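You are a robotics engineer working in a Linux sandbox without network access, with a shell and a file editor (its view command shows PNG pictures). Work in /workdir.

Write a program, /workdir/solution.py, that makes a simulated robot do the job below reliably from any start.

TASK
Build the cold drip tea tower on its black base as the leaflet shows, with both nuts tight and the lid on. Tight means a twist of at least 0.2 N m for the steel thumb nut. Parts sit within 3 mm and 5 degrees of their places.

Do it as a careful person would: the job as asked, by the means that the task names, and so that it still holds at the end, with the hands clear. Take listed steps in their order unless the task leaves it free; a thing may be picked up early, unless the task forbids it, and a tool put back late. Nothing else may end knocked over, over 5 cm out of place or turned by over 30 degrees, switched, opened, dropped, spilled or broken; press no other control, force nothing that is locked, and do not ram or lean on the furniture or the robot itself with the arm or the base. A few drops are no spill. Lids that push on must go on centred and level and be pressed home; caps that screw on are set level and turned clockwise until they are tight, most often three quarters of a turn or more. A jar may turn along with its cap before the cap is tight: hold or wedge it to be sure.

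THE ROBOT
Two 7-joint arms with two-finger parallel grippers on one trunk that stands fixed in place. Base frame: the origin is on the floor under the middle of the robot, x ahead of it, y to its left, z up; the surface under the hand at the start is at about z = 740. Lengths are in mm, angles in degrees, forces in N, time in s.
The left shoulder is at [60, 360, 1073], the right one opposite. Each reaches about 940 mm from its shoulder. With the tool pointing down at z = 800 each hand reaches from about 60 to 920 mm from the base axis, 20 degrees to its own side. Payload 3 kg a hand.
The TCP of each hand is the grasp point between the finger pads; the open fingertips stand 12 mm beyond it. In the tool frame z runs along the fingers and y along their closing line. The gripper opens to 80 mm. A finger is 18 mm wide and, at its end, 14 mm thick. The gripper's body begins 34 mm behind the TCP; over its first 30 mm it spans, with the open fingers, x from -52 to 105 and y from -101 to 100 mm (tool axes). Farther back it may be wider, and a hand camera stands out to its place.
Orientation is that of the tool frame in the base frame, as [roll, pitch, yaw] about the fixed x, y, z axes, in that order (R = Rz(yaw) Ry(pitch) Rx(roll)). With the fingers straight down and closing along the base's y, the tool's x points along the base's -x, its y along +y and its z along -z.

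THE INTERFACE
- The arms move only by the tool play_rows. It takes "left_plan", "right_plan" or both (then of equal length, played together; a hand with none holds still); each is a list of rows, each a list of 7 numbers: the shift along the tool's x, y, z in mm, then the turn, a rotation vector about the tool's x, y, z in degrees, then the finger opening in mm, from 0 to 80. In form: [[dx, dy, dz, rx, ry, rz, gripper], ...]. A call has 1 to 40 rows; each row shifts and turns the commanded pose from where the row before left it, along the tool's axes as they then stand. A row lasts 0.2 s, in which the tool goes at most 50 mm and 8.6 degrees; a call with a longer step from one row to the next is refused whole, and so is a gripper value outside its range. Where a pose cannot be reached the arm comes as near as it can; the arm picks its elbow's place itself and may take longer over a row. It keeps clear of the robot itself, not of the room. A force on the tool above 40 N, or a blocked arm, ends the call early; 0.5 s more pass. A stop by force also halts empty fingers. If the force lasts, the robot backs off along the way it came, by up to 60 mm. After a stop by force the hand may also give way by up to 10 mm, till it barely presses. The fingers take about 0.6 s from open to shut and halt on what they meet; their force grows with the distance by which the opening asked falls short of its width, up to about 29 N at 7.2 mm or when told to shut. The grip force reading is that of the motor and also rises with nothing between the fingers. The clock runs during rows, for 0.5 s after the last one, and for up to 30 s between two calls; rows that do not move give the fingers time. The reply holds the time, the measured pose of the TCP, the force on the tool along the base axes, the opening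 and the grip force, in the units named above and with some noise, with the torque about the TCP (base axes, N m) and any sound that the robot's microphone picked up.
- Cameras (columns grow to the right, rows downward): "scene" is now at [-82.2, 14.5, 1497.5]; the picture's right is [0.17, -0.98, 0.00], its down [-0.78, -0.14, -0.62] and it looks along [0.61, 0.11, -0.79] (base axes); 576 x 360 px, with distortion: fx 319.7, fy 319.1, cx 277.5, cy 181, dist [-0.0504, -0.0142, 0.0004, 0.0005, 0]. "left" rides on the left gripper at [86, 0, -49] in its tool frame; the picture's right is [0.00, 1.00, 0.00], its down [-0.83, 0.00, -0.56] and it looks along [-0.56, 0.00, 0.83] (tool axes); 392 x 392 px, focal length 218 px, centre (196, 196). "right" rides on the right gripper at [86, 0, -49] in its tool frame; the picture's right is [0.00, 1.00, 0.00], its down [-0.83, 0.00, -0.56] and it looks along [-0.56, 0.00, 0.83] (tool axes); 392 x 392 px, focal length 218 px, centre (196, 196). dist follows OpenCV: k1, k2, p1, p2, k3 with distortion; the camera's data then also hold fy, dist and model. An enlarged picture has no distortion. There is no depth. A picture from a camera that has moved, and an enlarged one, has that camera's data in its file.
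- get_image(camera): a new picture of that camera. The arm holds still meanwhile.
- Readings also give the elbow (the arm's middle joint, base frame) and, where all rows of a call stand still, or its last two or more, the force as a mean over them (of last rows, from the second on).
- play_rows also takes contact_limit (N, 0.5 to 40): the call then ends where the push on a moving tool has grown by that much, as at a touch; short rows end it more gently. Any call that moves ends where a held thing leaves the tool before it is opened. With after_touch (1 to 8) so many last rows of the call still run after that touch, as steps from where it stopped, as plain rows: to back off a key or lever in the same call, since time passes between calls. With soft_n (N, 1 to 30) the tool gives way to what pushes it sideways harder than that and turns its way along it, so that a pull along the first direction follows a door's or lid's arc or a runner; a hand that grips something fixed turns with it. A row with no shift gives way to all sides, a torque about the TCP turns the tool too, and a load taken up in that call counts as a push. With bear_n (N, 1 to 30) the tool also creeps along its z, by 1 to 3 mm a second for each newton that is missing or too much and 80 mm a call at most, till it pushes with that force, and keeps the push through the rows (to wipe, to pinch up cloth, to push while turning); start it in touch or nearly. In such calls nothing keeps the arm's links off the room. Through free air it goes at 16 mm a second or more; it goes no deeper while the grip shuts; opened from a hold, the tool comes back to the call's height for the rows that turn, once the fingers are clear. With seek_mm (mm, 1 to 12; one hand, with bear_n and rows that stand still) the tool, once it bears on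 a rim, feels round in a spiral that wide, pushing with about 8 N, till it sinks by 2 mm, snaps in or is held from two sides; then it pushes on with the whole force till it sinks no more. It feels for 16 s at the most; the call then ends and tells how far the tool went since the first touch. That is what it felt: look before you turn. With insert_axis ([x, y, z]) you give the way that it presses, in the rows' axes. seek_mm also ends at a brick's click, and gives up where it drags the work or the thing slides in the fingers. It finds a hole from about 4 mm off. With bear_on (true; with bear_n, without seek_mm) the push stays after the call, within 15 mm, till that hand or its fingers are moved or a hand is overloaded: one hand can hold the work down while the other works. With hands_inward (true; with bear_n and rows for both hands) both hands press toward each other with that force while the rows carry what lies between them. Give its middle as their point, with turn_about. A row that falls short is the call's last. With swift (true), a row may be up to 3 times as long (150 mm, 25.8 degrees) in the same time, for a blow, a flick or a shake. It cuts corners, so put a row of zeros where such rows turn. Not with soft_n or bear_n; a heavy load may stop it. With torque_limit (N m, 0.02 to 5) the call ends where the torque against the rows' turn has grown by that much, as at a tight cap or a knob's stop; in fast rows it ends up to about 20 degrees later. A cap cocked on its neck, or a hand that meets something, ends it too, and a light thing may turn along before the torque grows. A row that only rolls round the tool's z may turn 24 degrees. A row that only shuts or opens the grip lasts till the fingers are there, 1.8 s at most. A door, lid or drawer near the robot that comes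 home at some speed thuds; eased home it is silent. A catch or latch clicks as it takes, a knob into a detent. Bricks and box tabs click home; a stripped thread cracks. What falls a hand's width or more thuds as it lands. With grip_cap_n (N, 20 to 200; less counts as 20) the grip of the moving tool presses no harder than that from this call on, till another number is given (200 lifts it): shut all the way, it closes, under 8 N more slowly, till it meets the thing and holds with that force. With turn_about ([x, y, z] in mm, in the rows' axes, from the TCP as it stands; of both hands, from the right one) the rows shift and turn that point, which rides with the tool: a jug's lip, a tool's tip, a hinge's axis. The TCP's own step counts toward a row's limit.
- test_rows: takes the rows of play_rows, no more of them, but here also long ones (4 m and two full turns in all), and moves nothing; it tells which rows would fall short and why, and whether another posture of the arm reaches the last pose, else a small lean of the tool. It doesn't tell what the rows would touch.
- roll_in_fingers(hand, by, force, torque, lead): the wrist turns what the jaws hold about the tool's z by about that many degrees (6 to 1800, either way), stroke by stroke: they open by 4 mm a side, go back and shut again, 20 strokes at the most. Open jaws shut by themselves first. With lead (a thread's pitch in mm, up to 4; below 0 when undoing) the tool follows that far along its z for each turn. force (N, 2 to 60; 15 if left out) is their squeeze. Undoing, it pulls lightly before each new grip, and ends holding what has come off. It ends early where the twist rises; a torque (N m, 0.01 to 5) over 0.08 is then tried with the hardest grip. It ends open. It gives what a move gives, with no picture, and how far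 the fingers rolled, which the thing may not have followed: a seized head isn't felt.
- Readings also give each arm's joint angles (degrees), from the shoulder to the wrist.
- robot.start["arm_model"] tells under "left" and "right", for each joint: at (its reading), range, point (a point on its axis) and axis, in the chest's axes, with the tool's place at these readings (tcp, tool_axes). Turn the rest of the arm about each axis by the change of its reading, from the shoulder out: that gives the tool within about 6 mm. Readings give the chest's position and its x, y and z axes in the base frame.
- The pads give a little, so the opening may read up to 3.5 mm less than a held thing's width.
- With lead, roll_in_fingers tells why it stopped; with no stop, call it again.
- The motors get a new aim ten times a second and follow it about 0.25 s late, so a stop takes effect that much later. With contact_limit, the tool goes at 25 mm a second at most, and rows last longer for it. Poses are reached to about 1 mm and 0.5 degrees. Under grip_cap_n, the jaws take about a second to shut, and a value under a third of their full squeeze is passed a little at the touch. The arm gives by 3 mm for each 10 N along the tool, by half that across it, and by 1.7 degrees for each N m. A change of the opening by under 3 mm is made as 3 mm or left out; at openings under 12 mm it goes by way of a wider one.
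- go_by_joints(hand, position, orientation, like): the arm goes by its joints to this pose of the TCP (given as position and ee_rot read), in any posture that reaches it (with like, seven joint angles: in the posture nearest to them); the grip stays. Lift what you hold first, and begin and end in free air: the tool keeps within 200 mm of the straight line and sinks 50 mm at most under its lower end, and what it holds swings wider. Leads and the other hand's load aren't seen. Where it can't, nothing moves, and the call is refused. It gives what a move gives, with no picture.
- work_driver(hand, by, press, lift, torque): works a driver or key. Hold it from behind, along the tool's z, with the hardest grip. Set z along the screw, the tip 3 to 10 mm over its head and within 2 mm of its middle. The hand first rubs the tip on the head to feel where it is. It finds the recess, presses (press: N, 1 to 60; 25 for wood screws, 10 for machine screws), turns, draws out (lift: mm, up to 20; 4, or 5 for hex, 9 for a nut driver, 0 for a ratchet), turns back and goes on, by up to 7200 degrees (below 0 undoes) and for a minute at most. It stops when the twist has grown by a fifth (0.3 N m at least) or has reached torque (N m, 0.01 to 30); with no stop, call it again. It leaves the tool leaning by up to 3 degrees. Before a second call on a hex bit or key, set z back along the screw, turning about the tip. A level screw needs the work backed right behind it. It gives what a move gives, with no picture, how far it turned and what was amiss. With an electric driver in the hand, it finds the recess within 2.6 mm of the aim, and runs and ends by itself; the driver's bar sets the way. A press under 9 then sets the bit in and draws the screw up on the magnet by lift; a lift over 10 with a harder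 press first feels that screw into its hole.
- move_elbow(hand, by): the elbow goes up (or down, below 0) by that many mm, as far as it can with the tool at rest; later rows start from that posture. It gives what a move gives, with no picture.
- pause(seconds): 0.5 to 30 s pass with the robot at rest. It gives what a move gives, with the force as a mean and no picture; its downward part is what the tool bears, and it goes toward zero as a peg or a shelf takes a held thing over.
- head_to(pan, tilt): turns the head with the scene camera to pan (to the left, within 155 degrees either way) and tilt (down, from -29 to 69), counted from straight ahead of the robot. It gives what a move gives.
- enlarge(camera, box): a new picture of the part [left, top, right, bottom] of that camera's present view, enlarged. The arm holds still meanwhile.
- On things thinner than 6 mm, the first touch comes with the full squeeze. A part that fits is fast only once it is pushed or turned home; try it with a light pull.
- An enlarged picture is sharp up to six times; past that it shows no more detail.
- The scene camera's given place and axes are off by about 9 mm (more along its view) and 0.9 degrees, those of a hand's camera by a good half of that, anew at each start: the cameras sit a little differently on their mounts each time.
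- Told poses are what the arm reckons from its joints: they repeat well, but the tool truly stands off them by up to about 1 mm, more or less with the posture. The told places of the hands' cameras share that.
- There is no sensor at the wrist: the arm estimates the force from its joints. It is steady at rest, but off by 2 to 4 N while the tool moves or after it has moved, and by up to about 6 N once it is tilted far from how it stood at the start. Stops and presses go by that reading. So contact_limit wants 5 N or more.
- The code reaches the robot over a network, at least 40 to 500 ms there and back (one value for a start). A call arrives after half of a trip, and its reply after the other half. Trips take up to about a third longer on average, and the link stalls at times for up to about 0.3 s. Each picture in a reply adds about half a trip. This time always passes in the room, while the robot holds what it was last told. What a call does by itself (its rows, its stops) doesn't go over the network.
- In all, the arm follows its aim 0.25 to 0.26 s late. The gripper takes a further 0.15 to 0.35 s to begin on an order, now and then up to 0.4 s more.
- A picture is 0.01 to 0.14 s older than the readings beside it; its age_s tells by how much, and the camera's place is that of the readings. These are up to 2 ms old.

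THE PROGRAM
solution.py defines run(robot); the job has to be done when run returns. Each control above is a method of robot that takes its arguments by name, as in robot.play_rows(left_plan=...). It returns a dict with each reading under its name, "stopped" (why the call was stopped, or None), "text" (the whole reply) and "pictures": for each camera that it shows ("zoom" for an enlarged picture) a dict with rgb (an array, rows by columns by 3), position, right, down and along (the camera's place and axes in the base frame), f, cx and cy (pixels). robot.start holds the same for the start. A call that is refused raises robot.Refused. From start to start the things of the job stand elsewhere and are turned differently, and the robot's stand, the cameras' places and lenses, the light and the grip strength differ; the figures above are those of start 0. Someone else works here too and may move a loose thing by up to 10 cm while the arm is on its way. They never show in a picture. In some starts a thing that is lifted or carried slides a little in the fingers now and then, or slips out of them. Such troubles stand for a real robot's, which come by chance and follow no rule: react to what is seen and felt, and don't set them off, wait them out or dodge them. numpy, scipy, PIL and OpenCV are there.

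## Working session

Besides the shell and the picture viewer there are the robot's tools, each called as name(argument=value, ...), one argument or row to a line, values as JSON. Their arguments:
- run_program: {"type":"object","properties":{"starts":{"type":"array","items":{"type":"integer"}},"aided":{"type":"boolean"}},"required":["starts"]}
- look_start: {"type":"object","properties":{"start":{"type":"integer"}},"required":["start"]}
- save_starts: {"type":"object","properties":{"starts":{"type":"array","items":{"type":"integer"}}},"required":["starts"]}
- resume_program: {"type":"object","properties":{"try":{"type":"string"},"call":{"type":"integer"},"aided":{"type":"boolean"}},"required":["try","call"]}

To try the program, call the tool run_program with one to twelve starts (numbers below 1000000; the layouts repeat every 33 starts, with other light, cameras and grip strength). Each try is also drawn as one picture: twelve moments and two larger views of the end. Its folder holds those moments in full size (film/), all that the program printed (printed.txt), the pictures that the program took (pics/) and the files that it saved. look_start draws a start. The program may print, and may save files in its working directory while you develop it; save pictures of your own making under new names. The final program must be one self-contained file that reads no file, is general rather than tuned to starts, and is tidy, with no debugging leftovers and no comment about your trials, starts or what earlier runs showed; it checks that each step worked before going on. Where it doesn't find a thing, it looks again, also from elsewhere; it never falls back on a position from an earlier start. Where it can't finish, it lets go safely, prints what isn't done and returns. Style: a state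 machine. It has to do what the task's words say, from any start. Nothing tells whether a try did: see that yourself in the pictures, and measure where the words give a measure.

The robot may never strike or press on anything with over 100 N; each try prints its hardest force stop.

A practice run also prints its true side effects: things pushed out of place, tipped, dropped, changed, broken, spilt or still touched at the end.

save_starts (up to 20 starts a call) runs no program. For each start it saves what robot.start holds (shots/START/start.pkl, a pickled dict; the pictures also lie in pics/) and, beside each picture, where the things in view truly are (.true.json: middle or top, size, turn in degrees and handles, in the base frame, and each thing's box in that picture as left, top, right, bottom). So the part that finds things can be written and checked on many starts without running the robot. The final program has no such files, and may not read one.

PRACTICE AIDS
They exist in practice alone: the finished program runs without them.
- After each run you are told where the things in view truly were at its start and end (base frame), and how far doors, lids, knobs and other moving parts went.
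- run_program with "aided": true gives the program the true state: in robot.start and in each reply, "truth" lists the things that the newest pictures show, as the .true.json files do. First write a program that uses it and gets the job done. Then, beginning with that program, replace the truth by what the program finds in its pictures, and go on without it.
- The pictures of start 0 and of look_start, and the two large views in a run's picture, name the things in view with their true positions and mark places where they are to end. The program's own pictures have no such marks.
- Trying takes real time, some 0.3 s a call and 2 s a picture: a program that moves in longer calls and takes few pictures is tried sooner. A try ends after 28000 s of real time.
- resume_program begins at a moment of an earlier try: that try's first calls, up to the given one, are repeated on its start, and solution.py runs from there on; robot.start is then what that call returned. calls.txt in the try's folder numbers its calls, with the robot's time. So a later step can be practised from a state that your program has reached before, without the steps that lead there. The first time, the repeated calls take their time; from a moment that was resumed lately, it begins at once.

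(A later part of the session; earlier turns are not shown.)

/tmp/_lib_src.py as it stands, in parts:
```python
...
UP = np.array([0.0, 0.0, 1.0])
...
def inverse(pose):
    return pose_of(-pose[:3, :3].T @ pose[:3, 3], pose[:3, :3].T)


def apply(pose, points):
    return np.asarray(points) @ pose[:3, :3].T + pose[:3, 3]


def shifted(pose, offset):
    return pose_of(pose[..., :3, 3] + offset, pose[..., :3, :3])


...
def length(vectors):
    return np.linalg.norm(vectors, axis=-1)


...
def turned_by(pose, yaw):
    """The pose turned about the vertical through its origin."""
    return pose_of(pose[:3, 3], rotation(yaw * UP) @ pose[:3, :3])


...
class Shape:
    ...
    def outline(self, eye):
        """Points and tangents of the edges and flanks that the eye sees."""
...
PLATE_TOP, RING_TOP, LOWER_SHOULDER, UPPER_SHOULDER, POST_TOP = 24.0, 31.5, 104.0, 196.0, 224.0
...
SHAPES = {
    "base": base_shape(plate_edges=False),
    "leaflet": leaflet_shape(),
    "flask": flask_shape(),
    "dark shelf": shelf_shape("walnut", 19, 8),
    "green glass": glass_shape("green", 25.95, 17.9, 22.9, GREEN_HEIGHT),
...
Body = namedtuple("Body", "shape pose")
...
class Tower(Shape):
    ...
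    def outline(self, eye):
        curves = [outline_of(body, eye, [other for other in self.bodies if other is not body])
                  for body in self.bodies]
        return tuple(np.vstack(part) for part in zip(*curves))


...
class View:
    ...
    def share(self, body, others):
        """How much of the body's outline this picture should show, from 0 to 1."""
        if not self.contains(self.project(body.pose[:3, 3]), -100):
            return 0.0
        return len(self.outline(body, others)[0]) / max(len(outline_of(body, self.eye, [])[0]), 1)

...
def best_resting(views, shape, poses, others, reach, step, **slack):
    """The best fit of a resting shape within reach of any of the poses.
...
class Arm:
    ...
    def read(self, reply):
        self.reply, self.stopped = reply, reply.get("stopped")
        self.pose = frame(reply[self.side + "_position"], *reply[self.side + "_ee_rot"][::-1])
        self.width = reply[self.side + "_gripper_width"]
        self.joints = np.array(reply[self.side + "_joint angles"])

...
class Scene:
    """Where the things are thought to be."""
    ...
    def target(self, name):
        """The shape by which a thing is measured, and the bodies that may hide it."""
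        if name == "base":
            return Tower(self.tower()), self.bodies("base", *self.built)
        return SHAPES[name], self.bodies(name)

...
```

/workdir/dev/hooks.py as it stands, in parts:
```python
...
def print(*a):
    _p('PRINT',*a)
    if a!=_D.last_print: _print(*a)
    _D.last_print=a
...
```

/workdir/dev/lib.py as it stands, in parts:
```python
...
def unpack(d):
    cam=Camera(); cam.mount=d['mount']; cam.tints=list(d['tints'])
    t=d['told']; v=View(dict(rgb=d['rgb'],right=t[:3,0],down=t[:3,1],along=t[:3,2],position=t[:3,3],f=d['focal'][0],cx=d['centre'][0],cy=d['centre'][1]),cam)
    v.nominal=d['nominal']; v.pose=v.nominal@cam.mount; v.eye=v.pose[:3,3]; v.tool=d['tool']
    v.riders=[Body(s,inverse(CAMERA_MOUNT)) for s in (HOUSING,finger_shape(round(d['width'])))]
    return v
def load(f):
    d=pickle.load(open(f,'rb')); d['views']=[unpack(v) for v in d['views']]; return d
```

```bash
cd /workdir && cat src/b_shapes.py | sed -n 1,355p
```

```text
# ---------------------------------------------------------------------------------------------
# Shapes: what the things look like and how much room they take
# ---------------------------------------------------------------------------------------------

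def circle(x, radius, z, spacing):
    """Points and tangents of a level circle around (x, 0, z)."""
    count = max(12, int(2 * np.pi * radius / spacing))
    angle = (np.arange(count) + 0.5) * 2 * np.pi / count
    radial = np.stack([np.cos(angle), np.sin(angle), 0 * angle], 1)
    return radial * radius + [x, 0, z], np.cross(UP, radial)


def segment(start, end, spacing):
    start, end = np.array(start, float), np.array(end, float)
    count = max(2, int(length(end - start) / spacing))
    share = (np.arange(count)[:, None] + 0.5) / count
    return start + share * (end - start), np.tile(unit(end - start), (count, 1))


def disc(outer, z, inner=0.0, x=0.0):
    points = grid(span(outer, 1.5), span(outer, 1.5), [z])
    radius = length(points[:, :2])
    return points[(radius >= inner) & (radius <= outer)] + [x, 0, 0]


def oblong(half_x, half_y, z, rim=None, hole=0.0):
    points = grid(span(half_x, 2.0), span(half_y, 2.0), [z])
    keep = length(points[:, :2]) >= hole
    if rim:
        keep &= (abs(points[:, 0]) > half_x - rim) | (abs(points[:, 1]) > half_y - rim)
    return points[keep]


class Shape:
    """Upright cylinders and boxes, the edges that they show, and patches of colour."""

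    def __init__(self, symmetry=None, spacing=2.0, colour=None, leans=(0,), steady=0):
        self.symmetry = symmetry    # the turn about z that leaves it alike; None if it is round
        self.spacing = spacing      # of the points along its edges
        self.colour = colour        # what gives it away however it lies
        self.leans = leans          # those in which it can rest on the table
        self.steady = steady        # tipped by this much, it falls back safely
        self.edges, self.walls, self.cylinders, self.boxes, self.patches = [], [], [], [], []

    def rim(self, radius, z, x=0.0):
        self.edges.append(circle(x, radius, z, self.spacing))
        return self

    def polygon(self, corners):
        for start, end in zip(corners, np.roll(corners, 1, axis=0)):
            self.edges.append(segment(start, end, self.spacing))
        return self

    def turned(self, profile, x=0.0, rounded=0.0):
        """Adds a body of revolution, as (radius, z) from the foot up; a rounded foot shows higher."""
        for radius, z in profile:
            self.rim(radius, max(z, rounded), x)
        for (r0, z0), (r1, z1) in zip(profile, profile[1:]):
            if z1 > z0:
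                self.walls.append((x, r0, z0, r1, z1))
                steps = int(abs(r1 - r0) / 2.5) + 1
                radii, levels = np.linspace(r0, r1, steps + 1), np.linspace(z0, z1, steps + 1)
                self.cylinders += [(x, min(radii[i:i + 2]), levels[i], levels[i + 1]) for i in range(steps)]
        return self

    def cylinder(self, radius, low, high):
        self.cylinders.append((0.0, radius, low, high))
        return self

    def prism(self, radius, sides, low, high):
        angle = (np.arange(sides) + 0.5) * 2 * np.pi / sides
        for z in (low, high):
            self.polygon(np.stack([radius * np.cos(angle), radius * np.sin(angle), 0 * angle + z], 1))
        flats = radius * np.cos(np.pi / sides)
        self.walls.append((0.0, (radius + flats) / 2, low, (radius + flats) / 2, high))
        return self.cylinder(flats, low, high)

    def box(self, low, high, edges=False):
        self.boxes.append((np.minimum(low, high).astype(float), np.maximum(low, high).astype(float)))
        if edges:
            for z in (low[2], high[2]):
                self.polygon([(low[0], low[1], z), (high[0], low[1], z), (high[0], high[1], z),
                              (low[0], high[1], z)])
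        return self

    def patch(self, colour, points, weight):
        """Says that these points have a colour or, with a weight below 0, that they lack it."""
        self.patches.append((colour, points, weight))
        return self

    def resting(self, angle):
        """Its pose when it leans by the angle, with its middle over the origin and its underside at 0."""
        pose = frame(pitch=angle)
        underside = min((z * pose[2, 2] - radius * abs(pose[2, 0]) for _, radius, *ends in self.cylinders
                         for z in ends), default=0.0)
        return shifted(pose, [-pose[0, 2] * self.middle[2], 0, -underside])

    def aligned(self, pose, other):
        """The pose that looks like the given one and whose y axis is nearest to another's."""
        angle = bearing(pose[:3, :3].T @ other[:3, 1]) - 90
        return pose @ frame(yaw=angle - wrapped(angle, self.symmetry) if self.symmetry else angle)

    def hides(self, eye, points, margin=-0.1):
        """Which of the points lie behind the shape as seen from the eye."""
        ray = eye - points
        ray[abs(ray) < 1e-6] = 1e-6
        hidden = np.zeros(len(points), bool)
        for low, high in self.boxes:
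            a, b = (low - margin - points) / ray, (high + margin - points) / ray
            hidden |= np.maximum(np.minimum(a, b).max(1), 0) < np.minimum(np.maximum(a, b).min(1), 1)
        for x, radius, low, high in self.cylinders:
            a, b = (low - margin - points[:, 2]) / ray[:, 2], (high + margin - points[:, 2]) / ray[:, 2]
            first, last = np.maximum(np.minimum(a, b), 0), np.minimum(np.maximum(a, b), 1)
            offset = points[:, :2] - [x, 0]
            nearest = np.clip(-(offset * ray[:, :2]).sum(1) / (ray[:, :2] ** 2).sum(1), first, last)
            hidden |= (first < last) & (length(offset + nearest[:, None] * ray[:, :2]) < radius + margin)
        return hidden

    def outline(self, eye):
        """Points and tangents of the edges and flanks that the eye sees."""
        curves = list(self.edges)
        for x, r0, z0, r1, z1 in self.walls:
            offset = eye[:2] - [x, 0]
            cosine = (r0 + (r1 - r0) * (eye[2] - z0) / (z1 - z0)) / max(length(offset), 1e-6)
            if abs(cosine) < 1 and z1 - z0 > 3:
                for angle in np.radians(bearing(offset)) + np.array([1, -1]) * np.arccos(cosine):
                    c, s = np.cos(angle), np.sin(angle)
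                    curves.append(segment((x + r0 * c, r0 * s, z0), (x + r1 * c, r1 * s, z1), self.spacing))
        points, tangents = (np.vstack(part) for part in zip(*curves))
        seen = ~self.hides(eye, points)
        return points[seen], tangents[seen]

    def distance(self, points):
        """How far the points are from the shape; below 0 inside it."""
        best = np.full(points.shape[:-1], np.inf)
        for low, high in self.boxes:
            gap = np.maximum(low - points, points - high)
            best = np.minimum(best, length(np.maximum(gap, 0)) + np.minimum(gap.max(-1), 0))
        for x, radius, low, high in self.cylinders:
            side = np.hypot(points[..., 0] - x, points[..., 1]) - radius
            end = np.maximum(low - points[..., 2], points[..., 2] - high)
            best = np.minimum(best, np.hypot(np.maximum(side, 0), np.maximum(end, 0))
                              + np.minimum(np.maximum(side, end), 0))
        return best

    def hulls(self):
        """The corner points of each solid."""
        return ([grid(*zip(low, high)) for low, high in self.boxes]
                + [np.vstack([circle(x, radius, z, 12.0)[0] for z in (low, high)])
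                   for x, radius, low, high in self.cylinders])

    def corners(self):
        return np.vstack(self.hulls)

    def middle(self):
        return UP * self.corners[:, 2].max() / 2

    def radius(self):
        return length(self.corners - self.middle).max()

    def spins(self):
        """Turns about its own axis that leave it alike."""
        return np.array([frame(yaw=yaw) for yaw in range(0, 360, self.symmetry or 6)])

    def cloud(self):
        """Small spheres (x, y, z, radius) that stand for the shape as an obstacle."""
        spheres = []
        for low, high in self.boxes:
            axes = [np.linspace(a, b, int((b - a) / 22) + 2) for a, b in zip(low, high)]
            spheres.append(grid(axes[0], axes[1], [high[2]], [0]))
        for x, radius, low, high in self.cylinders:
            if radius < 10:
                spheres.append(grid([x], [0], np.arange(high - radius / 2, low - radius, -radius), [radius]))
            else:
                for z in np.arange(high, low, -20):
                    rim = circle(x, radius, z, 10.0)[0]
                    spheres.append(np.column_stack([rim, np.zeros(len(rim))]))
        return np.vstack(spheres)


POST_X = 64.0
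PLATE_TOP, RING_TOP, LOWER_SHOULDER, UPPER_SHOULDER, POST_TOP = 24.0, 31.5, 104.0, 196.0, 224.0
SHELF_THICKNESS = 14.0
SPIGOT, GREEN_FLOOR, GREEN_HEIGHT, BLUE_HEIGHT = 22.0, 27.0, 76.3, 92.4
LID_PLUG = 8.0


def base_shape(plate_edges):
    shape = Shape(180, 2.5).box((-90, -60, 0), (90, 60, PLATE_TOP), plate_edges)
    shape.rim(34, RING_TOP).rim(29, RING_TOP)
    for x in (-POST_X, POST_X):
        shape.turned([(9, PLATE_TOP), (9, LOWER_SHOULDER), (7, LOWER_SHOULDER), (7, UPPER_SHOULDER),
                      (4, UPPER_SHOULDER), (4, POST_TOP - 1.5), (3, POST_TOP)], x)
    around = oblong(112, 82, 12, rim=10)
    return (shape.patch("black", oblong(84, 54, PLATE_TOP, hole=38), 0.6)
            .patch("brass", disc(33, RING_TOP, 30), 0.4).patch("black", around, -0.5))


def shelf_shape(colour, middle_hole, post_hole):
    top = SHELF_THICKNESS
    shape = Shape(180, 2.5, colour).box((-82, -29, 0), (82, 29, top), edges=True).rim(middle_hole, top)
    shape.rim(post_hole, top, -POST_X).rim(post_hole, top, POST_X)
    return (shape.patch(colour, oblong(79, 26, top, hole=middle_hole + 3), 1.0)
            .patch(colour, disc(middle_hole - 6, top), -0.25)
            .patch(colour, oblong(98, 45, top, rim=8), -0.7))


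def glass_shape(colour, radius, spigot_radius, shoulder, height):
    on_spigot = np.degrees(np.arctan2(SPIGOT, radius - spigot_radius))
    shape = Shape(colour=colour, leans=(0, on_spigot, 90, 180), steady=6)
    shape.turned([(spigot_radius, 0), (spigot_radius, shoulder), (radius, shoulder), (radius, height)],
                 rounded=0.8)
    return (shape.rim(radius - 3, height).patch(colour, disc(radius - 2, shoulder + 6), 0.5)
            .patch(colour, disc(radius - 2, height - 6), 0.5).patch("table", disc(8, SPIGOT / 2), -0.5)
            .patch(colour, disc(radius + 26, 50, radius + 16), -0.4))


def flask_shape():
    shape = Shape(colour="amber", leans=(0, 90, 180), steady=12)
    shape.turned([(27.9, 0), (27.9, 46), (18, 60.4), (18, 66)], rounded=1.0).rim(15, 66)
    return (shape.patch("amber", disc(26, 2), 0.4).patch("amber", disc(26, 44), 0.4)
            .patch("amber", disc(17, 66), 0.2).patch("amber", disc(54, 30, 44), -0.5))


def sieve_shape():
    shape = Shape(spacing=1.5, colour="edge", leans=(0, 106), steady=20)
    shape.turned([(20.6, 0), (21.8, 1.5), (21.8, 5.2), (3, 5.2), (3, 39.8), (7, 39.8), (7, 55.6), (5, 57.6)])
    return (shape.patch("steel", disc(21, 5.2), 0.8).patch("steel", disc(5, 58), 0.2)
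            .patch("table", disc(36, 5.2, 27), 0.5))


def nut_shape():
    shape = Shape(30, 1.0, "edge", leans=(0, 47, 90, 180), steady=16)
    shape.turned([(8, 0), (8, 5)]).prism(13, 12, 5, 16).rim(4.3, 0).rim(4.3, 16)
    return (shape.patch("steel", disc(12, 16, 6), 0.7).patch("hole", disc(3, 16), 0.4)
            .patch("table", disc(28, 10, 20), 0.4))


def lid_shape():
    shape = Shape(spacing=1.5, colour="walnut", leans=(0, 137), steady=56)
    shape.turned([(25, 0), (25, LID_PLUG), (29.4, LID_PLUG), (29.4, 12)])
    shape.turned([(9, 14.4), (9, 29.5), (7, 32.5)]).cylinder(15, 12, 13.5)
    return (shape.patch("walnut", disc(27, 12), 1.0).patch("walnut", disc(46, 12, 36), -1.0)
            .patch("table", disc(46, 12, 36), 0.3))


def leaflet_shape():
    """A board that leans back from its front edge, and the stand behind it."""
    def front(z):
        return -96 + z * 150 / 265

    def across(z, xs):
        return grid(xs, front(z) + span(6, 3.0), [z])

    shape = Shape(360, 12.0).polygon([(-210, -96, 0), (210, -96, 0), (210, 54, 265), (-210, 54, 265)])
    shape.box((-214, -100, -1), (214, 96, -0.5))
    for z in np.arange(1, 13) * 265 / 12:
        shape.box((-210, front(z), z - 22), (210, front(z) + (60 if z < 200 else 3), z))
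    for z in (20, 95, 170, 245):
        shape.patch("paper", across(z, span(204, 3.0)), 0.25).patch("table", across(z, span(204, 3.0)), -0.25)
        shape.patch("paper", across(z, np.r_[-240:-222:3, 222:240:3]), -0.1)
    return (shape.patch("table", across(0, span(204, 3.0)) - [0, 20, 0], 0.3)
            .patch("paper", across(295, span(204, 3.0)), -0.3))


ROUGH_BASE = base_shape(plate_edges=True)
SHAPES = {
    "base": base_shape(plate_edges=False),
    "leaflet": leaflet_shape(),
    "flask": flask_shape(),
    "dark shelf": shelf_shape("walnut", 19, 8),
    "green glass": glass_shape("green", 25.95, 17.9, 22.9, GREEN_HEIGHT),
    "sieve": sieve_shape(),
    "pale shelf": shelf_shape("pale", 16, 4.75),
    "first nut": nut_shape(),
    "second nut": nut_shape(),
    "blue glass": glass_shape("blue", 28.9, 15, 23.5, BLUE_HEIGHT),
    "lid": lid_shape(),
}

HOUSING = Shape().box((-20, -103, -112), (20, 103, -34))
PALM = (Shape().box((-20, -103, -112), (20, 103, -34)).cylinder(32, -112, -90).cylinder(45, -170, -112)
        .box((-52, -17, -110), (-28, 17, -46))      # the box opposite the camera
        .box((73, -14, -88), (110, 14, -50))        # the camera
        .box((25, -6, -100), (80, 6, -74))          # its bracket
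        .box((-28, -92, -160), (28, 92, -112)))     # the handle on the wrist, on either side


@functools.lru_cache(maxsize=None)
def finger_shape(opening):
    shape = Shape()
    for side in (-1, 1):
        for half_x, inner, outer, back, front in ((9, 0, 14.5, -6, 12), (10, 6, 21, -15, -6),
                                                  (10.5, 11, 27, -34, -15)):
            shape.box((-half_x, side * (opening / 2 + inner), back),
                      (half_x, side * (opening / 2 + outer), front))
    return shape


Body = namedtuple("Body", "shape pose")


def outline_of(body, eye, others):
    """Points and tangents of the body's edges that the others do not hide from the eye."""
    points, tangents = body.shape.outline(apply(inverse(body.pose), eye))
    points, tangents = apply(body.pose, points), tangents @ body.pose[:3, :3].T
    for other in others:
        back = inverse(other.pose)
        seen = ~other.shape.hides(apply(back, eye), apply(back, points), 0.0)
        points, tangents = points[seen], tangents[seen]
    return points, tangents


class Tower(Shape):
    """The base and the parts in it, to be measured as one."""

    def __init__(self, bodies):
        super().__init__(180)
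        self.bodies = [Body(shape, inverse(bodies[0].pose) @ pose) for shape, pose in bodies]
        self.patches = SHAPES["base"].patches

    def outline(self, eye):
        curves = [outline_of(body, eye, [other for other in self.bodies if other is not body])
                  for body in self.bodies]
        return tuple(np.vstack(part) for part in zip(*curves))


def corners_of(*bodies):
    return np.vstack([apply(body.pose, body.shape.corners) for body in bodies])


def overlap(body, others):
    """How deep the body's edges reach into the others."""
    points = apply(body.pose, np.vstack([points for points, _ in body.shape.edges]))
    gaps = [other.shape.distance(apply(inverse(other.pose), points)).min() for other in others]
    return -min(gaps, default=0)


def lowest(poses, corners):
    """For each pose, the height of the lowest of the corners that ride on it."""
    return (poses[..., 2, :3] @ corners.T).min(-1) + poses[..., 2, 3]


def cloud_of(bodies):
    clouds = [np.column_stack([apply(body.pose, body.shape.cloud[:, :3]), body.shape.cloud[:, 3]])
              for body in bodies]
    return np.vstack(clouds + [np.zeros((0, 4))])
```

View /workdir/v/a.png

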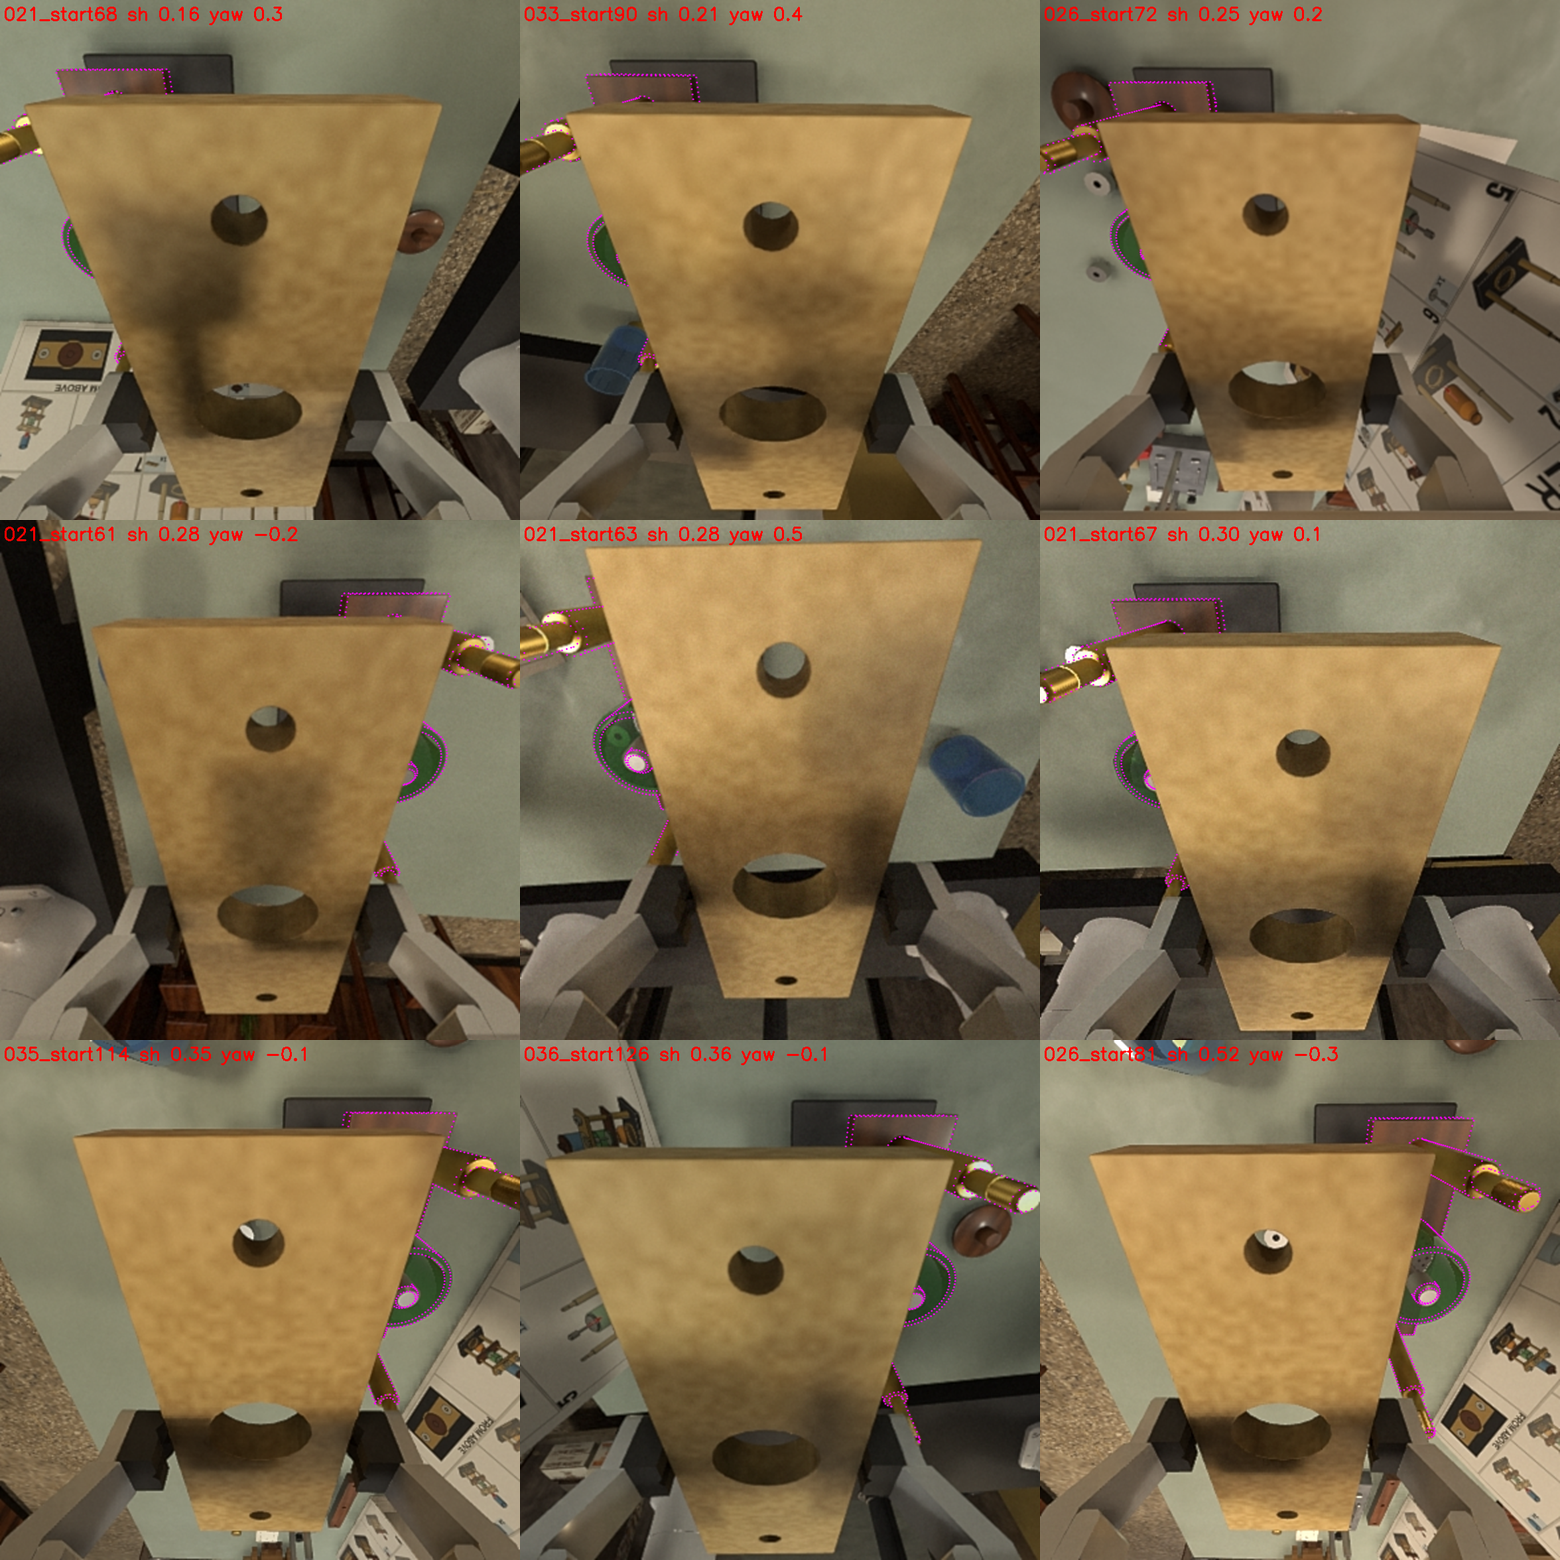

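```bash
cd /workdir && cmp solution.py finals/v3.py && echo same; ls -la v/a.png; cat src/f_planner.py
```

```text
same
-rw-r--r-- 1 agent agent 2878213 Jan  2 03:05 v/a.png
# ---------------------------------------------------------------------------------------------
# Grips, and the choice among them
# ---------------------------------------------------------------------------------------------

# pose is the tool's in the part's frame; seats tells whether the part can go into the tower so.
# Slanted fingers may stay short of that pose, and take a far part with their tips.
# A rough grip is not square to the part, which may turn as the fingers shut.
Grip = namedtuple("Grip", "pose width opening cost seats short rough", defaults=(False, 0.0, False))
# lift is the way from the pose back to where the hand is free.
Pick = namedtuple("Pick", "arm grip pose lift merit")
# tool is the tool's pose for letting go of a part, and pose the part's after that.
Rest = namedtuple("Rest", "tool pose lift useful")

HOVER = 100.0
MOST_TILT = 51.0
TIP_GAP = 2.5               # between the fingertips and what a part rests on


def far_grips(pose, width, opening):
    return [Grip(pose, width, opening, 8 + short, short=short) for short in (6, 12, 17, 21)
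            if short < 11 + width / 5]


def round_grips(height, slanted_height, width, opening):
    """Grips on a standing round part; slanted ones reach farther."""
    grips = [Grip(tool_pose((0, 0, height), 0), width, opening, 0, True)]
    for tilt in (-15, 15, -22, 22, -30, 30, -38, 38, -45, 45):
        grips.append(Grip(tool_pose((0, 0, slanted_height), 0, tilt), width, opening, abs(tilt) / 6))
    grips.append(Grip(tool_pose((0, 0, slanted_height), 0, -22), width, opening, 14, short=6))
    return grips + far_grips(tool_pose((0, 0, slanted_height), 0, -47), width, opening)


def shelf_grips(hole, low):
    """Grips on a shelf.  If it sits low, the hand passes the posts only with a finger in its hole."""
    inner = np.sqrt(hole ** 2 - 9 ** 2)
    grips = [Grip(tool_pose((0, y, 14.5), 0), 29 - inner, 43 - inner, 20 * (not low), True)
             for y in (-(29 + inner) / 2, (29 + inner) / 2)]
    for x, tilt in itertools.product((0, -30, 30, -60, 60), (0, -18, 18, -33, 33, -44, 44)):
        cost = abs(tilt) / 6 + abs(x) / 15
        grips.append(Grip(tool_pose((x, 0, 15 + 2 * bool(tilt)), 0, tilt), 58, 80, cost, not (low or cost)))
    for tilt in (0, -12, 12, -22, 22, -32, 32, -42, 42):
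        inner = np.sqrt(hole ** 2 - (9 + abs(tilt) / 14) ** 2)
        pose = tool_pose(((82 + inner) / 2, -tilt / 12, 16.5), 90, tilt)
        grips.append(Grip(pose, 82 - inner, 80, 8 + abs(tilt) / 3))
    return grips


STANDING_GRIPS = {
    "flask": round_grips(48, 46, 56, 76),
    "dark shelf": shelf_grips(19, low=True),
    "green glass": round_grips(64, 70, 52, 76),
    "sieve": round_grips(57, 53, 14, 40),
    "pale shelf": shelf_grips(16, low=False),
    "first nut": round_grips(16, 17, 25, 48),
    "second nut": round_grips(16, 17, 25, 48),
    "blue glass": round_grips(80, 86, 58, 80),
    "lid": round_grips(28, 29, 18, 44),
}
# For fallen parts: the grip's height on the axis where the fingers lean against it by 45, 90
# and 135 degrees, the width there, and the opening.
FALLEN_GRIPS = {
    "flask": ((44, 28, 16), 56, 76),
    "green glass": ((64, 50, 28), 52, 74),
    "sieve": ((49, 49, 49), 14, 40),
    "first nut": ((15, 10, 6), 25, 48),
    "second nut": ((15, 10, 6), 25, 48),
    "blue glass": ((82, 55, 29), 58, 80),
    "lid": ((10, 10, 8), 59, 80),
}


def grips_for(name, pose):
    if not posture(pose):
        return STANDING_GRIPS[name]
    (heights, width, opening), grips = FALLEN_GRIPS[name], []
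    for slant, side in itertools.product((0, -15, 15, -30, 30, -38, 38, -45, 45, -50, 50), (-1, 1)):
        tilt = wrapped(side * (lean(pose) + slant))
        tool = tool_pose((0, 0, np.interp(abs(tilt), (45, 90, 135), heights)), 0, tilt)
        grips.append(Grip(tool, width, opening, abs(slant) / 6))
        grips += far_grips(tool, width, opening)[:3] if abs(slant) == 45 else []
    return grips


def rough_grips(name, pose):
    """Grips from any side on a part that lies; they only serve to bring it to a better spot."""
    shape, grips = SHAPES[name], []
    middle = apply(pose, shape.middle)
    for yaw, tilt in itertools.product(range(0, 360, 15), (0, -25, 25, 45)) if posture(pose) == 1 else ():
        tool = inverse(pose) @ tool_pose(middle, yaw, tilt)
        local = apply(inverse(tool), shape.corners)
        width = np.ptp(local[:, 1])
        if width < 75:
            tool = tool @ frame((0, local[:, 1].min() + width / 2, 0))
            grips += [Grip(tool, width, min(80, width + 14), abs(tilt) / 6 + short, short=short, rough=True)
                      for short in ((0, 12) if tilt == 45 else (0,))]
    return grips


def workable(tools):
    """Which of the tool poses point down enough, with a closing line that is level enough."""
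    return (tools[..., 2, 2] < -np.cos(np.radians(MOST_TILT))) & (abs(tools[..., 2, 1]) < 0.45)


def ways_to_rest(shape, grip_pose, opening):
    """For a part held so: pairs of the tool's pose at letting go and the part's, most upright first.

    They are counted from a point of the table.  The part may be let go a little tipped.
    """
    ways = []
    for rest in shape.leans:
        for share, side in itertools.product((0, 0.5, -0.5, 1, -1), (1, -1) if 0 < rest < 180 else (1,)):
            tool = shape.resting(side * rest + share * shape.steady) @ grip_pose
            short = max(0.0, 1.5 - lowest(tool, finger_shape(round(opening)).corners))
            if workable(tool) and short < 4 and lowest(tool, PALM.corners) + short > 3.5:
                ways.append((shifted(tool, short * UP), shape.resting(side * rest)))
            if not shape.steady:
                break
    return ways


def way_back(pick, load):
    """The way to rest in which a part is let go as it lay before; if it was propped up, it will sink."""
    shape, pose = load.shape, pick.pose @ load.pose
    back = inverse(frame((*apply(pose, shape.middle)[:2], lowest(pose, shape.corners))))
    rest = min(shape.leans, key=lambda angle: abs(angle - lean(pose)))
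    return back @ pick.pose, frame(yaw=bearing(pose[:3, 2])) @ shape.resting(rest)


def best_pose(arm, poses, cloud, opening, lift):
    """Of some tool poses that are come at from above, the index of the roomiest, and its merit."""
    ways = np.linspace(0, lift, int(lift / 35) + 2)
    joints, ease = arm.chain.solve(backed(poses[:, None], ways).reshape(-1, 4, 4))
    joints, ease = joints.reshape(len(poses), -1, 7), ease.reshape(len(poses), -1).min(1)

    def merit_of(index, count):
        gap = arm.chain.gaps(joints[index, :count], cloud, opening).min() if ease[index] >= 0 else 0.0
        return 12 * np.log(min(gap, 40) / 3) + 6 * np.log(min(ease[index] + 1, 40)) if gap > 2.5 else -np.inf

    # The whole way down is checked only for those that are best at its end.
    merits, checked = [merit_of(index, 1) for index in range(len(poses))], set()
    while (best := int(np.argmax(merits))) not in checked:
        merits[best] = merit_of(best, len(ways))
        checked.add(best)
    return best, merits[best]


# The wrist's twist, the hand's height, and the direction in which the camera then sees the base.
BASE_VIEWS = ((0, 1130, 0, 0), (-70, 1070, 0.5, -0.3), (-30, 1070, -0.5, -0.3), (30, 1050, 0, -0.45),
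              (90, 1070, 0.5, -0.3), (125, 1070, -0.5, -0.3))


class Planner:
    """Chooses hands, grips and places."""

    def __init__(self, scene, arms):
        self.scene, self.arms = scene, arms
        self.failed = []            # the picks with which the next part could not be taken

    def cloud(self, arm, *left_out):
        """What that arm has to keep clear of while the other is stowed."""
        return np.vstack([cloud_of(self.scene.bodies(*left_out))]
                         + [other.stowed for other in self.arms if other is not arm])

    def cloud_at_seat(self, arm, step):
        return self.cloud(arm, step.part, *[step.support] * bool(step.rim))

    def lift(self, point):
        """How far the hand has to rise from a part that rests at the point till it is free."""
        return max(HOVER, (self.scene.tower_top() + 30 - point[2]) * self.scene.over_base(point, 125))

    def views_of_base(self, arm):
        """Tool poses that show the base from several sides and distances."""
        middle, cloud, found = self.scene.places["base"][:3, 3] + 105 * UP, self.cloud(arm), []
        outwards = bearing(middle - arm.chain.shoulder)
        for twist, height, aside, down in BASE_VIEWS:
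            for share, tilt in itertools.product((1.0, 0.75, 0.5), (0, 10, 20)):
                pose = tool_pose((0, 0, height), outwards + share * twist * arm.chain.sense, tilt)
                camera = pose @ CAMERA_MOUNT
                ray, way = camera[:3, :3] @ [aside * arm.chain.sense, down, 1], middle - camera[:3, 3]
                pose = shifted(pose, way - ray * way[2] / ray[2])
                joints, ease = arm.chain.solve(pose[None])
                if ease[0] > 8 and arm.chain.gaps(joints, cloud, 80)[0] > ROOM:
                    found.append(pose)
                    break
        return found

    def seating(self, arm, step, grip_pose, opening):
        """The best tool pose that seats the part held so, and its merit."""
        seat = self.scene.seat(step)
        poses = seat @ SHAPES[step.part].spins @ grip_pose
        lift = self.scene.tower_top() + 30 - seat[2, 3]
        index, merit = best_pose(arm, poses, self.cloud_at_seat(arm, step), opening, lift)
        return poses[index], merit

    def seaters(self, step):
        """The pairs of arm and grip that can seat the part, each with its merit."""
        merits = [(arm, grip, self.seating(arm, step, grip.pose, grip.width + 6)[1])
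                  for arm in self.arms for grip in STANDING_GRIPS[step.part] if grip.seats]
        return [entry for entry in merits if np.isfinite(entry[2])]

    def picks(self, step, pose, choices):
        """The ways to take the part at that pose, best first; a choice is an arm, a grip and a merit."""
        shape, found = SHAPES[step.part], []
        level = lowest(pose, shape.corners)
        lift = self.lift(np.r_[pose[:2, 3], level])
        if step.rim and self.scene.in_seat(step, pose):
            level = self.scene.seat(step, step.rim)[2, 3] - TIP_GAP / 2
            clouds = {arm: self.cloud_at_seat(arm, step) for arm in self.arms}
        else:
            clouds = {arm: self.cloud(arm, step.part) for arm in self.arms}
        for arm, grip, bonus in choices:
            tools = pose @ shape.spins @ grip.pose
            tools = shifted(tools, -grip.short * unit(tools[:, :3, 2] * [1, 1, 0]))
            deep = np.maximum(0, level + TIP_GAP - lowest(tools, finger_shape(round(grip.opening)).corners))
            tools = backed(tools, deep / way_out(tools)[:, 2].clip(0.1))[workable(tools) & (deep < 10)]
            for failed in (pick.pose for pick in self.failed if pick.arm is arm):
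                tools, bonus = tools[abs((tools - failed) * [40, 40, 40, 1]).max((1, 2)) > 15], bonus - 15
            if len(tools):
                index, merit = best_pose(arm, tools, clouds[arm], grip.opening, lift)
                merit += bonus - grip.cost - 20 * abs(tools[index, 2, 1]) - 50 * arm.camera.dazzled
                found += [Pick(arm, grip, tools[index], lift, merit)] if np.isfinite(merit) else []
        return sorted(found, key=lambda pick: -pick.merit)

    def useful_picks(self, step, pose, seaters):
        """The picks that get a standing part into the tower, or a fallen one more upright."""
        if not posture(pose):
            return self.picks(step, pose, seaters)
        choices = []
        for grip in grips_for(step.part, pose):
            ways = ways_to_rest(SHAPES[step.part], grip.pose, grip.opening)
            if ways and posture(ways[0][1]) < posture(pose):
                choices += [(arm, grip, 0.0) for arm in self.arms]
        return self.picks(step, pose, choices)

    def spots(self, name):
        """Poses on the table with room around them for the part, the best first."""
        shape, cloud = SHAPES[name], cloud_of(self.scene.bodies(name))
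        level, found = np.column_stack([cloud[:, :2], np.full(len(cloud), TABLE + 5)]), []
        yaws = np.arange(0, 180, 30) if shape.symmetry == 180 else [0]
        for x, y, yaw in grid(np.arange(280, 820, 35), np.arange(-420, 420, 35), yaws):
            pose = frame((x, y, TABLE), yaw)
            room = length(level - pose[:3, 3]).min() - shape.radius
            if shape.symmetry == 180 and -55 < room < 70:
                room = shape.distance(apply(inverse(pose), level)).min()
            if room > 22 and self.scene.on_table((x, y), 90):
                found.append((apart(pose, self.scene.places["base"])[0] / 10 - min(room, 70), pose))
        return [pose for _, pose in sorted(found, key=lambda entry: entry[0])]

    def relay(self, step, pick, load, seaters):
        """Where to set a held part down, as upright as can be, so that it can go on from there."""
        arm, opening, spots = pick.arm, pick.grip.opening, self.spots(step.part)[:90]
        cloud, best, most = self.cloud(arm, step.part), None, -np.inf
        ways = ways_to_rest(load.shape, inverse(load.pose), opening)
        for tool, resting in [way_back(pick, load)] if pick.grip.rough else ways:
            good = tried = 0
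            for spot in spots:
                placings, lift = spot @ load.shape.spins, self.lift(spot[:3, 3])
                index, merit = best_pose(arm, placings @ tool, cloud, opening, lift)
                if np.isfinite(merit):
                    onward = self.useful_picks(step, placings[index] @ resting, seaters)
                    good, tried = good + bool(onward), tried + 1
                    merit += onward[0].merit - good if onward else -1000
                    rest = Rest(placings[index] @ tool, placings[index] @ resting, lift, bool(onward))
                    best, most = (rest, merit) if merit > most else (best, most)
                if good == 8 or tried == 24:
                    break
            if good:
                break
        return best

    def detours(self, step, pose, useful):
        """Picks for setting a part down elsewhere, each with the worst posture that is worth it."""
        for pick in useful[:6]:
            yield pick, posture(pose) - 1
        for grips in (grips_for, rough_grips):
            choices = itertools.product(self.arms, grips(step.part, pose), [0.0])
            for pick in self.picks(step, pose, choices)[:6]:
                yield pick, posture(pose)

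    def choose(self, step):
        """How to take the part, and whether it can go straight into the tower."""
        shape, pose, seaters = *self.scene.body(step.part), self.seaters(step)
        if not seaters:
            raise Trouble("neither hand has room to put the part into the tower")
        useful = self.useful_picks(step, pose, seaters)
        if useful and not posture(pose):
            return useful[0], True
        for pick, worst in self.detours(step, pose, useful):
            load = Body(shape, inverse(pick.pose) @ shape.aligned(pose, pick.pose))
            rest = self.relay(step, pick, load, seaters)
            if rest and rest.useful and posture(rest.pose) <= worst:
                return pick, False
        if not self.failed:         # what was found there may be some other thing
            self.scene.mistakes.append(self.scene.middle(step.part))
        self.failed.clear()
        raise Trouble("neither hand can get at the part")
```

```bash
cd /workdir && export OMP_NUM_THREADS=1 && cat > dev/t67.py <<'EOF'
"pale shelf carry: visible share for other holding poses"
exec(open('/workdir/dev/lib.py').read())
out=pickle.load(open('/tmp/base_meas.pkl','rb'))
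import copy
for nb in (4,1):
  g=[o for o in out if o[1]==nb and o[2]]
  g.sort(key=lambda o:o[3]); g=g[::max(1,len(g)//10)]
  cases=[]
  for o in g:
    d=pickle.load(open(o[0],'rb')); v=unpack(d['views'][0]); sc=Scene(); sc.places,sc.built=dict(d['before']),d['built']
    held=[Body(SHAPES[n],p) for n,p in d.get('held',[]) if n in SHAPES]
    cases.append((v,sc,held))
  print('built',nb,'now',np.array([o[3] for o in g]))
  res=[]
  for aside,up,back in itertools.product((0,15,30,45,60),(0,30,60,100),(0,30,60)):
    sh=[];tips=[]
    for v,sc,held in cases:
        base=sc.places['base']; shape,others=sc.target('base')
        y=base[:3,1]*np.sign((held[0].pose-base)[:3,3]@base[:3,1])
        x=base[:3,0]*np.sign(v.tool[:3,0]@base[:3,0])
        m=aside*y+up*UP+back*x
        b=Body(shape,shifted(base,-m))
        sh.append(v.share(b,held))
        pts=apply(inverse(b.pose),v.outline(b,held)[0])
        tips.append(min(((pts[:,2]>UPPER_SHOULDER-1)&(s*pts[:,0]>50)).sum() for s in (-1,1)))
    res.append((np.min(sh),np.median(sh),np.min(tips),np.median(tips),aside,up,back))
  for r in sorted(res,key=lambda r:-r[0])[:14]+[r for r in res if r[4:]==(0,0,0)]: print(np.array(r))
EOF
python3 dev/t67.py; grep -l "accept find base" runs/*/log.txt
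```

```text
built 4 now [0.16 0.21 0.25 0.28 0.28 0.3  0.35 0.36 0.52 0.74 1.  ]
[ 0.45  0.53  0.    0.   60.    0.   60.  ]
[ 0.4   0.52  0.    0.   45.    0.   30.  ]
[ 0.4  0.5  0.   0.  30.   0.   0. ]
[ 0.4  0.5  0.   0.  45.   0.   0. ]
[ 0.4   0.54 17.   30.   60.   30.   60.  ]
[ 0.4   0.54  0.    0.   60.   30.    0.  ]
[ 0.39  0.55  0.    0.   60.    0.   30.  ]
[ 0.38  0.54  0.    5.   60.   30.   30.  ]
[ 0.37  0.47  0.   14.   45.    0.   60.  ]
[ 0.36  0.51  0.    5.   45.   30.    0.  ]
[ 0.34  0.53  2.   17.   60.   60.    0.  ]
[ 0.31  0.44  8.   20.   15.    0.    0.  ]
[ 0.3   0.46  0.    0.   60.    0.    0.  ]
[ 0.3   0.49 57.   61.   60.   60.   60.  ]
[ 0.16  0.3   0.   18.    0.    0.    0.  ]
built 1 now [0.7  0.83 0.87 0.89 0.91 0.93 0.98 0.99 0.99 1.   1.   1.  ]
[ 1.  1. 59. 60. 45. 30. 30.]
[ 1.  1. 61. 62. 45. 30. 60.]
[ 1.  1. 59. 60. 60. 30. 60.]
[ 1.  1. 60. 61. 60. 60. 30.]
[ 1.   1.  59.  60.5 60.  60.  60. ]
[  1.   1.  63.  63.  60. 100.   0.]
[  1.   1.  61.  62.  60. 100.  30.]
[  1.   1.  61.  62.  60. 100.  60.]
[ 0.98  1.   48.   62.   60.   60.    0.  ]
[ 0.98  1.   48.   61.   45.    0.   60.  ]
[ 0.97  1.   61.   62.   45.   60.    0.  ]
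[ 0.97  1.   61.   62.   45.   60.   60.  ]
[ 0.97  1.   60.   61.   45.   60.   30.  ]
[ 0.96  0.98 33.   47.5  45.   30.    0.  ]
[ 0.7   0.96 52.   61.    0.    0.    0.  ]
runs/035_start113/log.txt
runs/037_start124/log.txt
```

```bash
cd /workdir && export OMP_NUM_THREADS=1 && cat > dev/t68.py <<'EOF'
"sliver views of the tower: kept turn against free fit"
exec(open('/workdir/dev/lib.py').read())
out=pickle.load(open('/tmp/base_meas.pkl','rb'))
rows=[]
for o in out:
    if o[3]>=0.45: continue
    d=pickle.load(open(o[0],'rb')); v=unpack(d['views'][0]); sc=Scene(); sc.places,sc.built=dict(d['before']),d['built']
    held=[Body(SHAPES[n],p) for n,p in d.get('held',[]) if n in SHAPES]
    shape,others=sc.target('base'); others=others+held; p=sc.places['base']
    r=[o[1],o[2],o[3],o[5],o[7],length(o[6])]
    for err in (0,1.5,3):
        k=best_resting([v],shape,[turned_by(p,err)],others,4.0,1.0,turn=0.02)
        r+=[k.quality-o[5]]
        if not err: r+=[length((k.pose-p)[:2,3])]
    rows.append(r)
    if abs(o[7])>0.6 or r[6]<-0.06: print(o[0].split('runs/')[1],np.array(r,float))
rows=np.array(rows,float)
for k in sorted({tuple(r[:2]) for r in rows}):
    g=rows[(rows[:,:2]==k).all(1)]
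    print(k,len(g),'dq',np.percentile(g[:,6],[0,10,50]),'pos kept',np.percentile(g[:,7],[50,90,100]),'pos free',np.percentile(g[:,5],[50,90,100]),'dq1.5',np.percentile(g[:,8],[10,50,90]),'dq3',np.percentile(g[:,9],[10,50,90]))
EOF
python3 dev/t68.py
```

```text
033_start95/d075_measure.pkl [ 4.    0.    0.16  0.83 -0.42  2.44 -0.1   2.26 -0.42 -0.61]
035_start113/d082_measure.pkl [ 4.    1.    0.25  0.7   0.68  0.61 -0.03  0.04 -0.06 -0.09]
035_start113/d084_measure.pkl [ 4.    0.    0.16  0.8  -0.58  0.79 -0.09  1.42 -0.61 -0.41]
035_start116/d034_measure.pkl [ 1.    0.    0.23  0.79 -0.4   0.23 -0.13  0.51 -0.23 -0.27]
035_start116/d093_measure.pkl [ 4.    0.    0.16  0.86  0.21  0.27 -0.1   0.4  -0.23 -0.37]
036_start119/d067_measure.pkl [ 4.    0.    0.11  0.59  1.74  1.33  0.1   1.29 -0.03 -0.04]
036_start125/d110_measure.pkl [ 4.    0.    0.12  0.78 -1.08  0.92  0.02  0.74 -0.05 -0.24]
037_start124/d016_measure.pkl [ 4.    1.    0.28  0.59 -1.83  1.06  0.01  0.93 -0.09 -0.29]
037_start124/d020_measure.pkl [ 4.    0.    0.11  0.57  2.34  6.38 -0.18  4.56 -0.09 -0.27]
026_start72/d036_measure.pkl [ 1.    0.    0.24  0.71 -0.36  0.14 -0.09  0.17 -0.14 -0.2 ]
026_start81/d092_measure.pkl [ 4.    0.    0.16  0.79  0.31  0.19 -0.1   0.42 -0.21 -0.29]
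026_start90/d061_measure.pkl [ 4.    0.    0.16  0.81 -0.39  0.09 -0.09  0.34 -0.26 -0.36]
021_start61/d063_measure.pkl [ 4.    0.    0.16  0.78  0.31  0.31 -0.11  0.35 -0.11 -0.1 ]
021_start68/d065_measure.pkl [ 4.    0.    0.16  0.86 -0.3   0.34 -0.11  0.15 -0.21 -0.53]
021_start69/d063_measure.pkl [ 4.    1.    0.27  0.7   1.67  0.54 -0.02  0.39 -0.01 -0.06]
021_start69/d067_measure.pkl [ 4.    0.    0.16  0.9  -1.47  0.35 -0.28  1.46 -0.34 -0.55]
021_start70/d038_measure.pkl [ 1.    0.    0.24  0.71 -0.58  0.75 -0.11  1.17 -0.18 -0.19]
021_start70/d094_measure.pkl [ 4.    0.    0.16  0.88  0.44  0.78 -0.15  0.32 -0.17 -0.3 ]
(np.float64(1.0), np.float64(0.0)) 37 dq [-0.13 -0.04 -0.01] pos kept [0.27 0.65 1.17] pos free [0.26 0.6  0.88] dq1.5 [-0.34 -0.29 -0.2 ] dq3 [-0.36 -0.28 -0.18]
(np.float64(4.0), np.float64(0.0)) 33 dq [-0.28 -0.11 -0.02] pos kept [0.42 1.45 4.56] pos free [0.38 1.3  6.38] dq1.5 [-0.38 -0.21 -0.1 ] dq3 [-0.53 -0.29 -0.16]
(np.float64(4.0), np.float64(1.0)) 24 dq [-0.05 -0.03 -0.  ] pos kept [0.71 1.09 1.68] pos free [0.65 1.19 1.66] dq1.5 [-0.29 -0.18 -0.07] dq3 [-0.35 -0.25 -0.14]
(np.float64(6.0), np.float64(0.0)) 4 dq [-0.05 -0.04 -0.  ] pos kept [0.24 0.35 0.39] pos free [0.23 0.33 0.37] dq1.5 [-0.33 -0.31 -0.3 ] dq3 [-0.48 -0.46 -0.44]
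(np.float64(7.0), np.float64(0.0)) 4 dq [-0. -0.  0.] pos kept [0.25 0.48 0.57] pos free [0.28 0.49 0.56] dq1.5 [-0.15 -0.14 -0.13] dq3 [-0.23 -0.21 -0.18]
```

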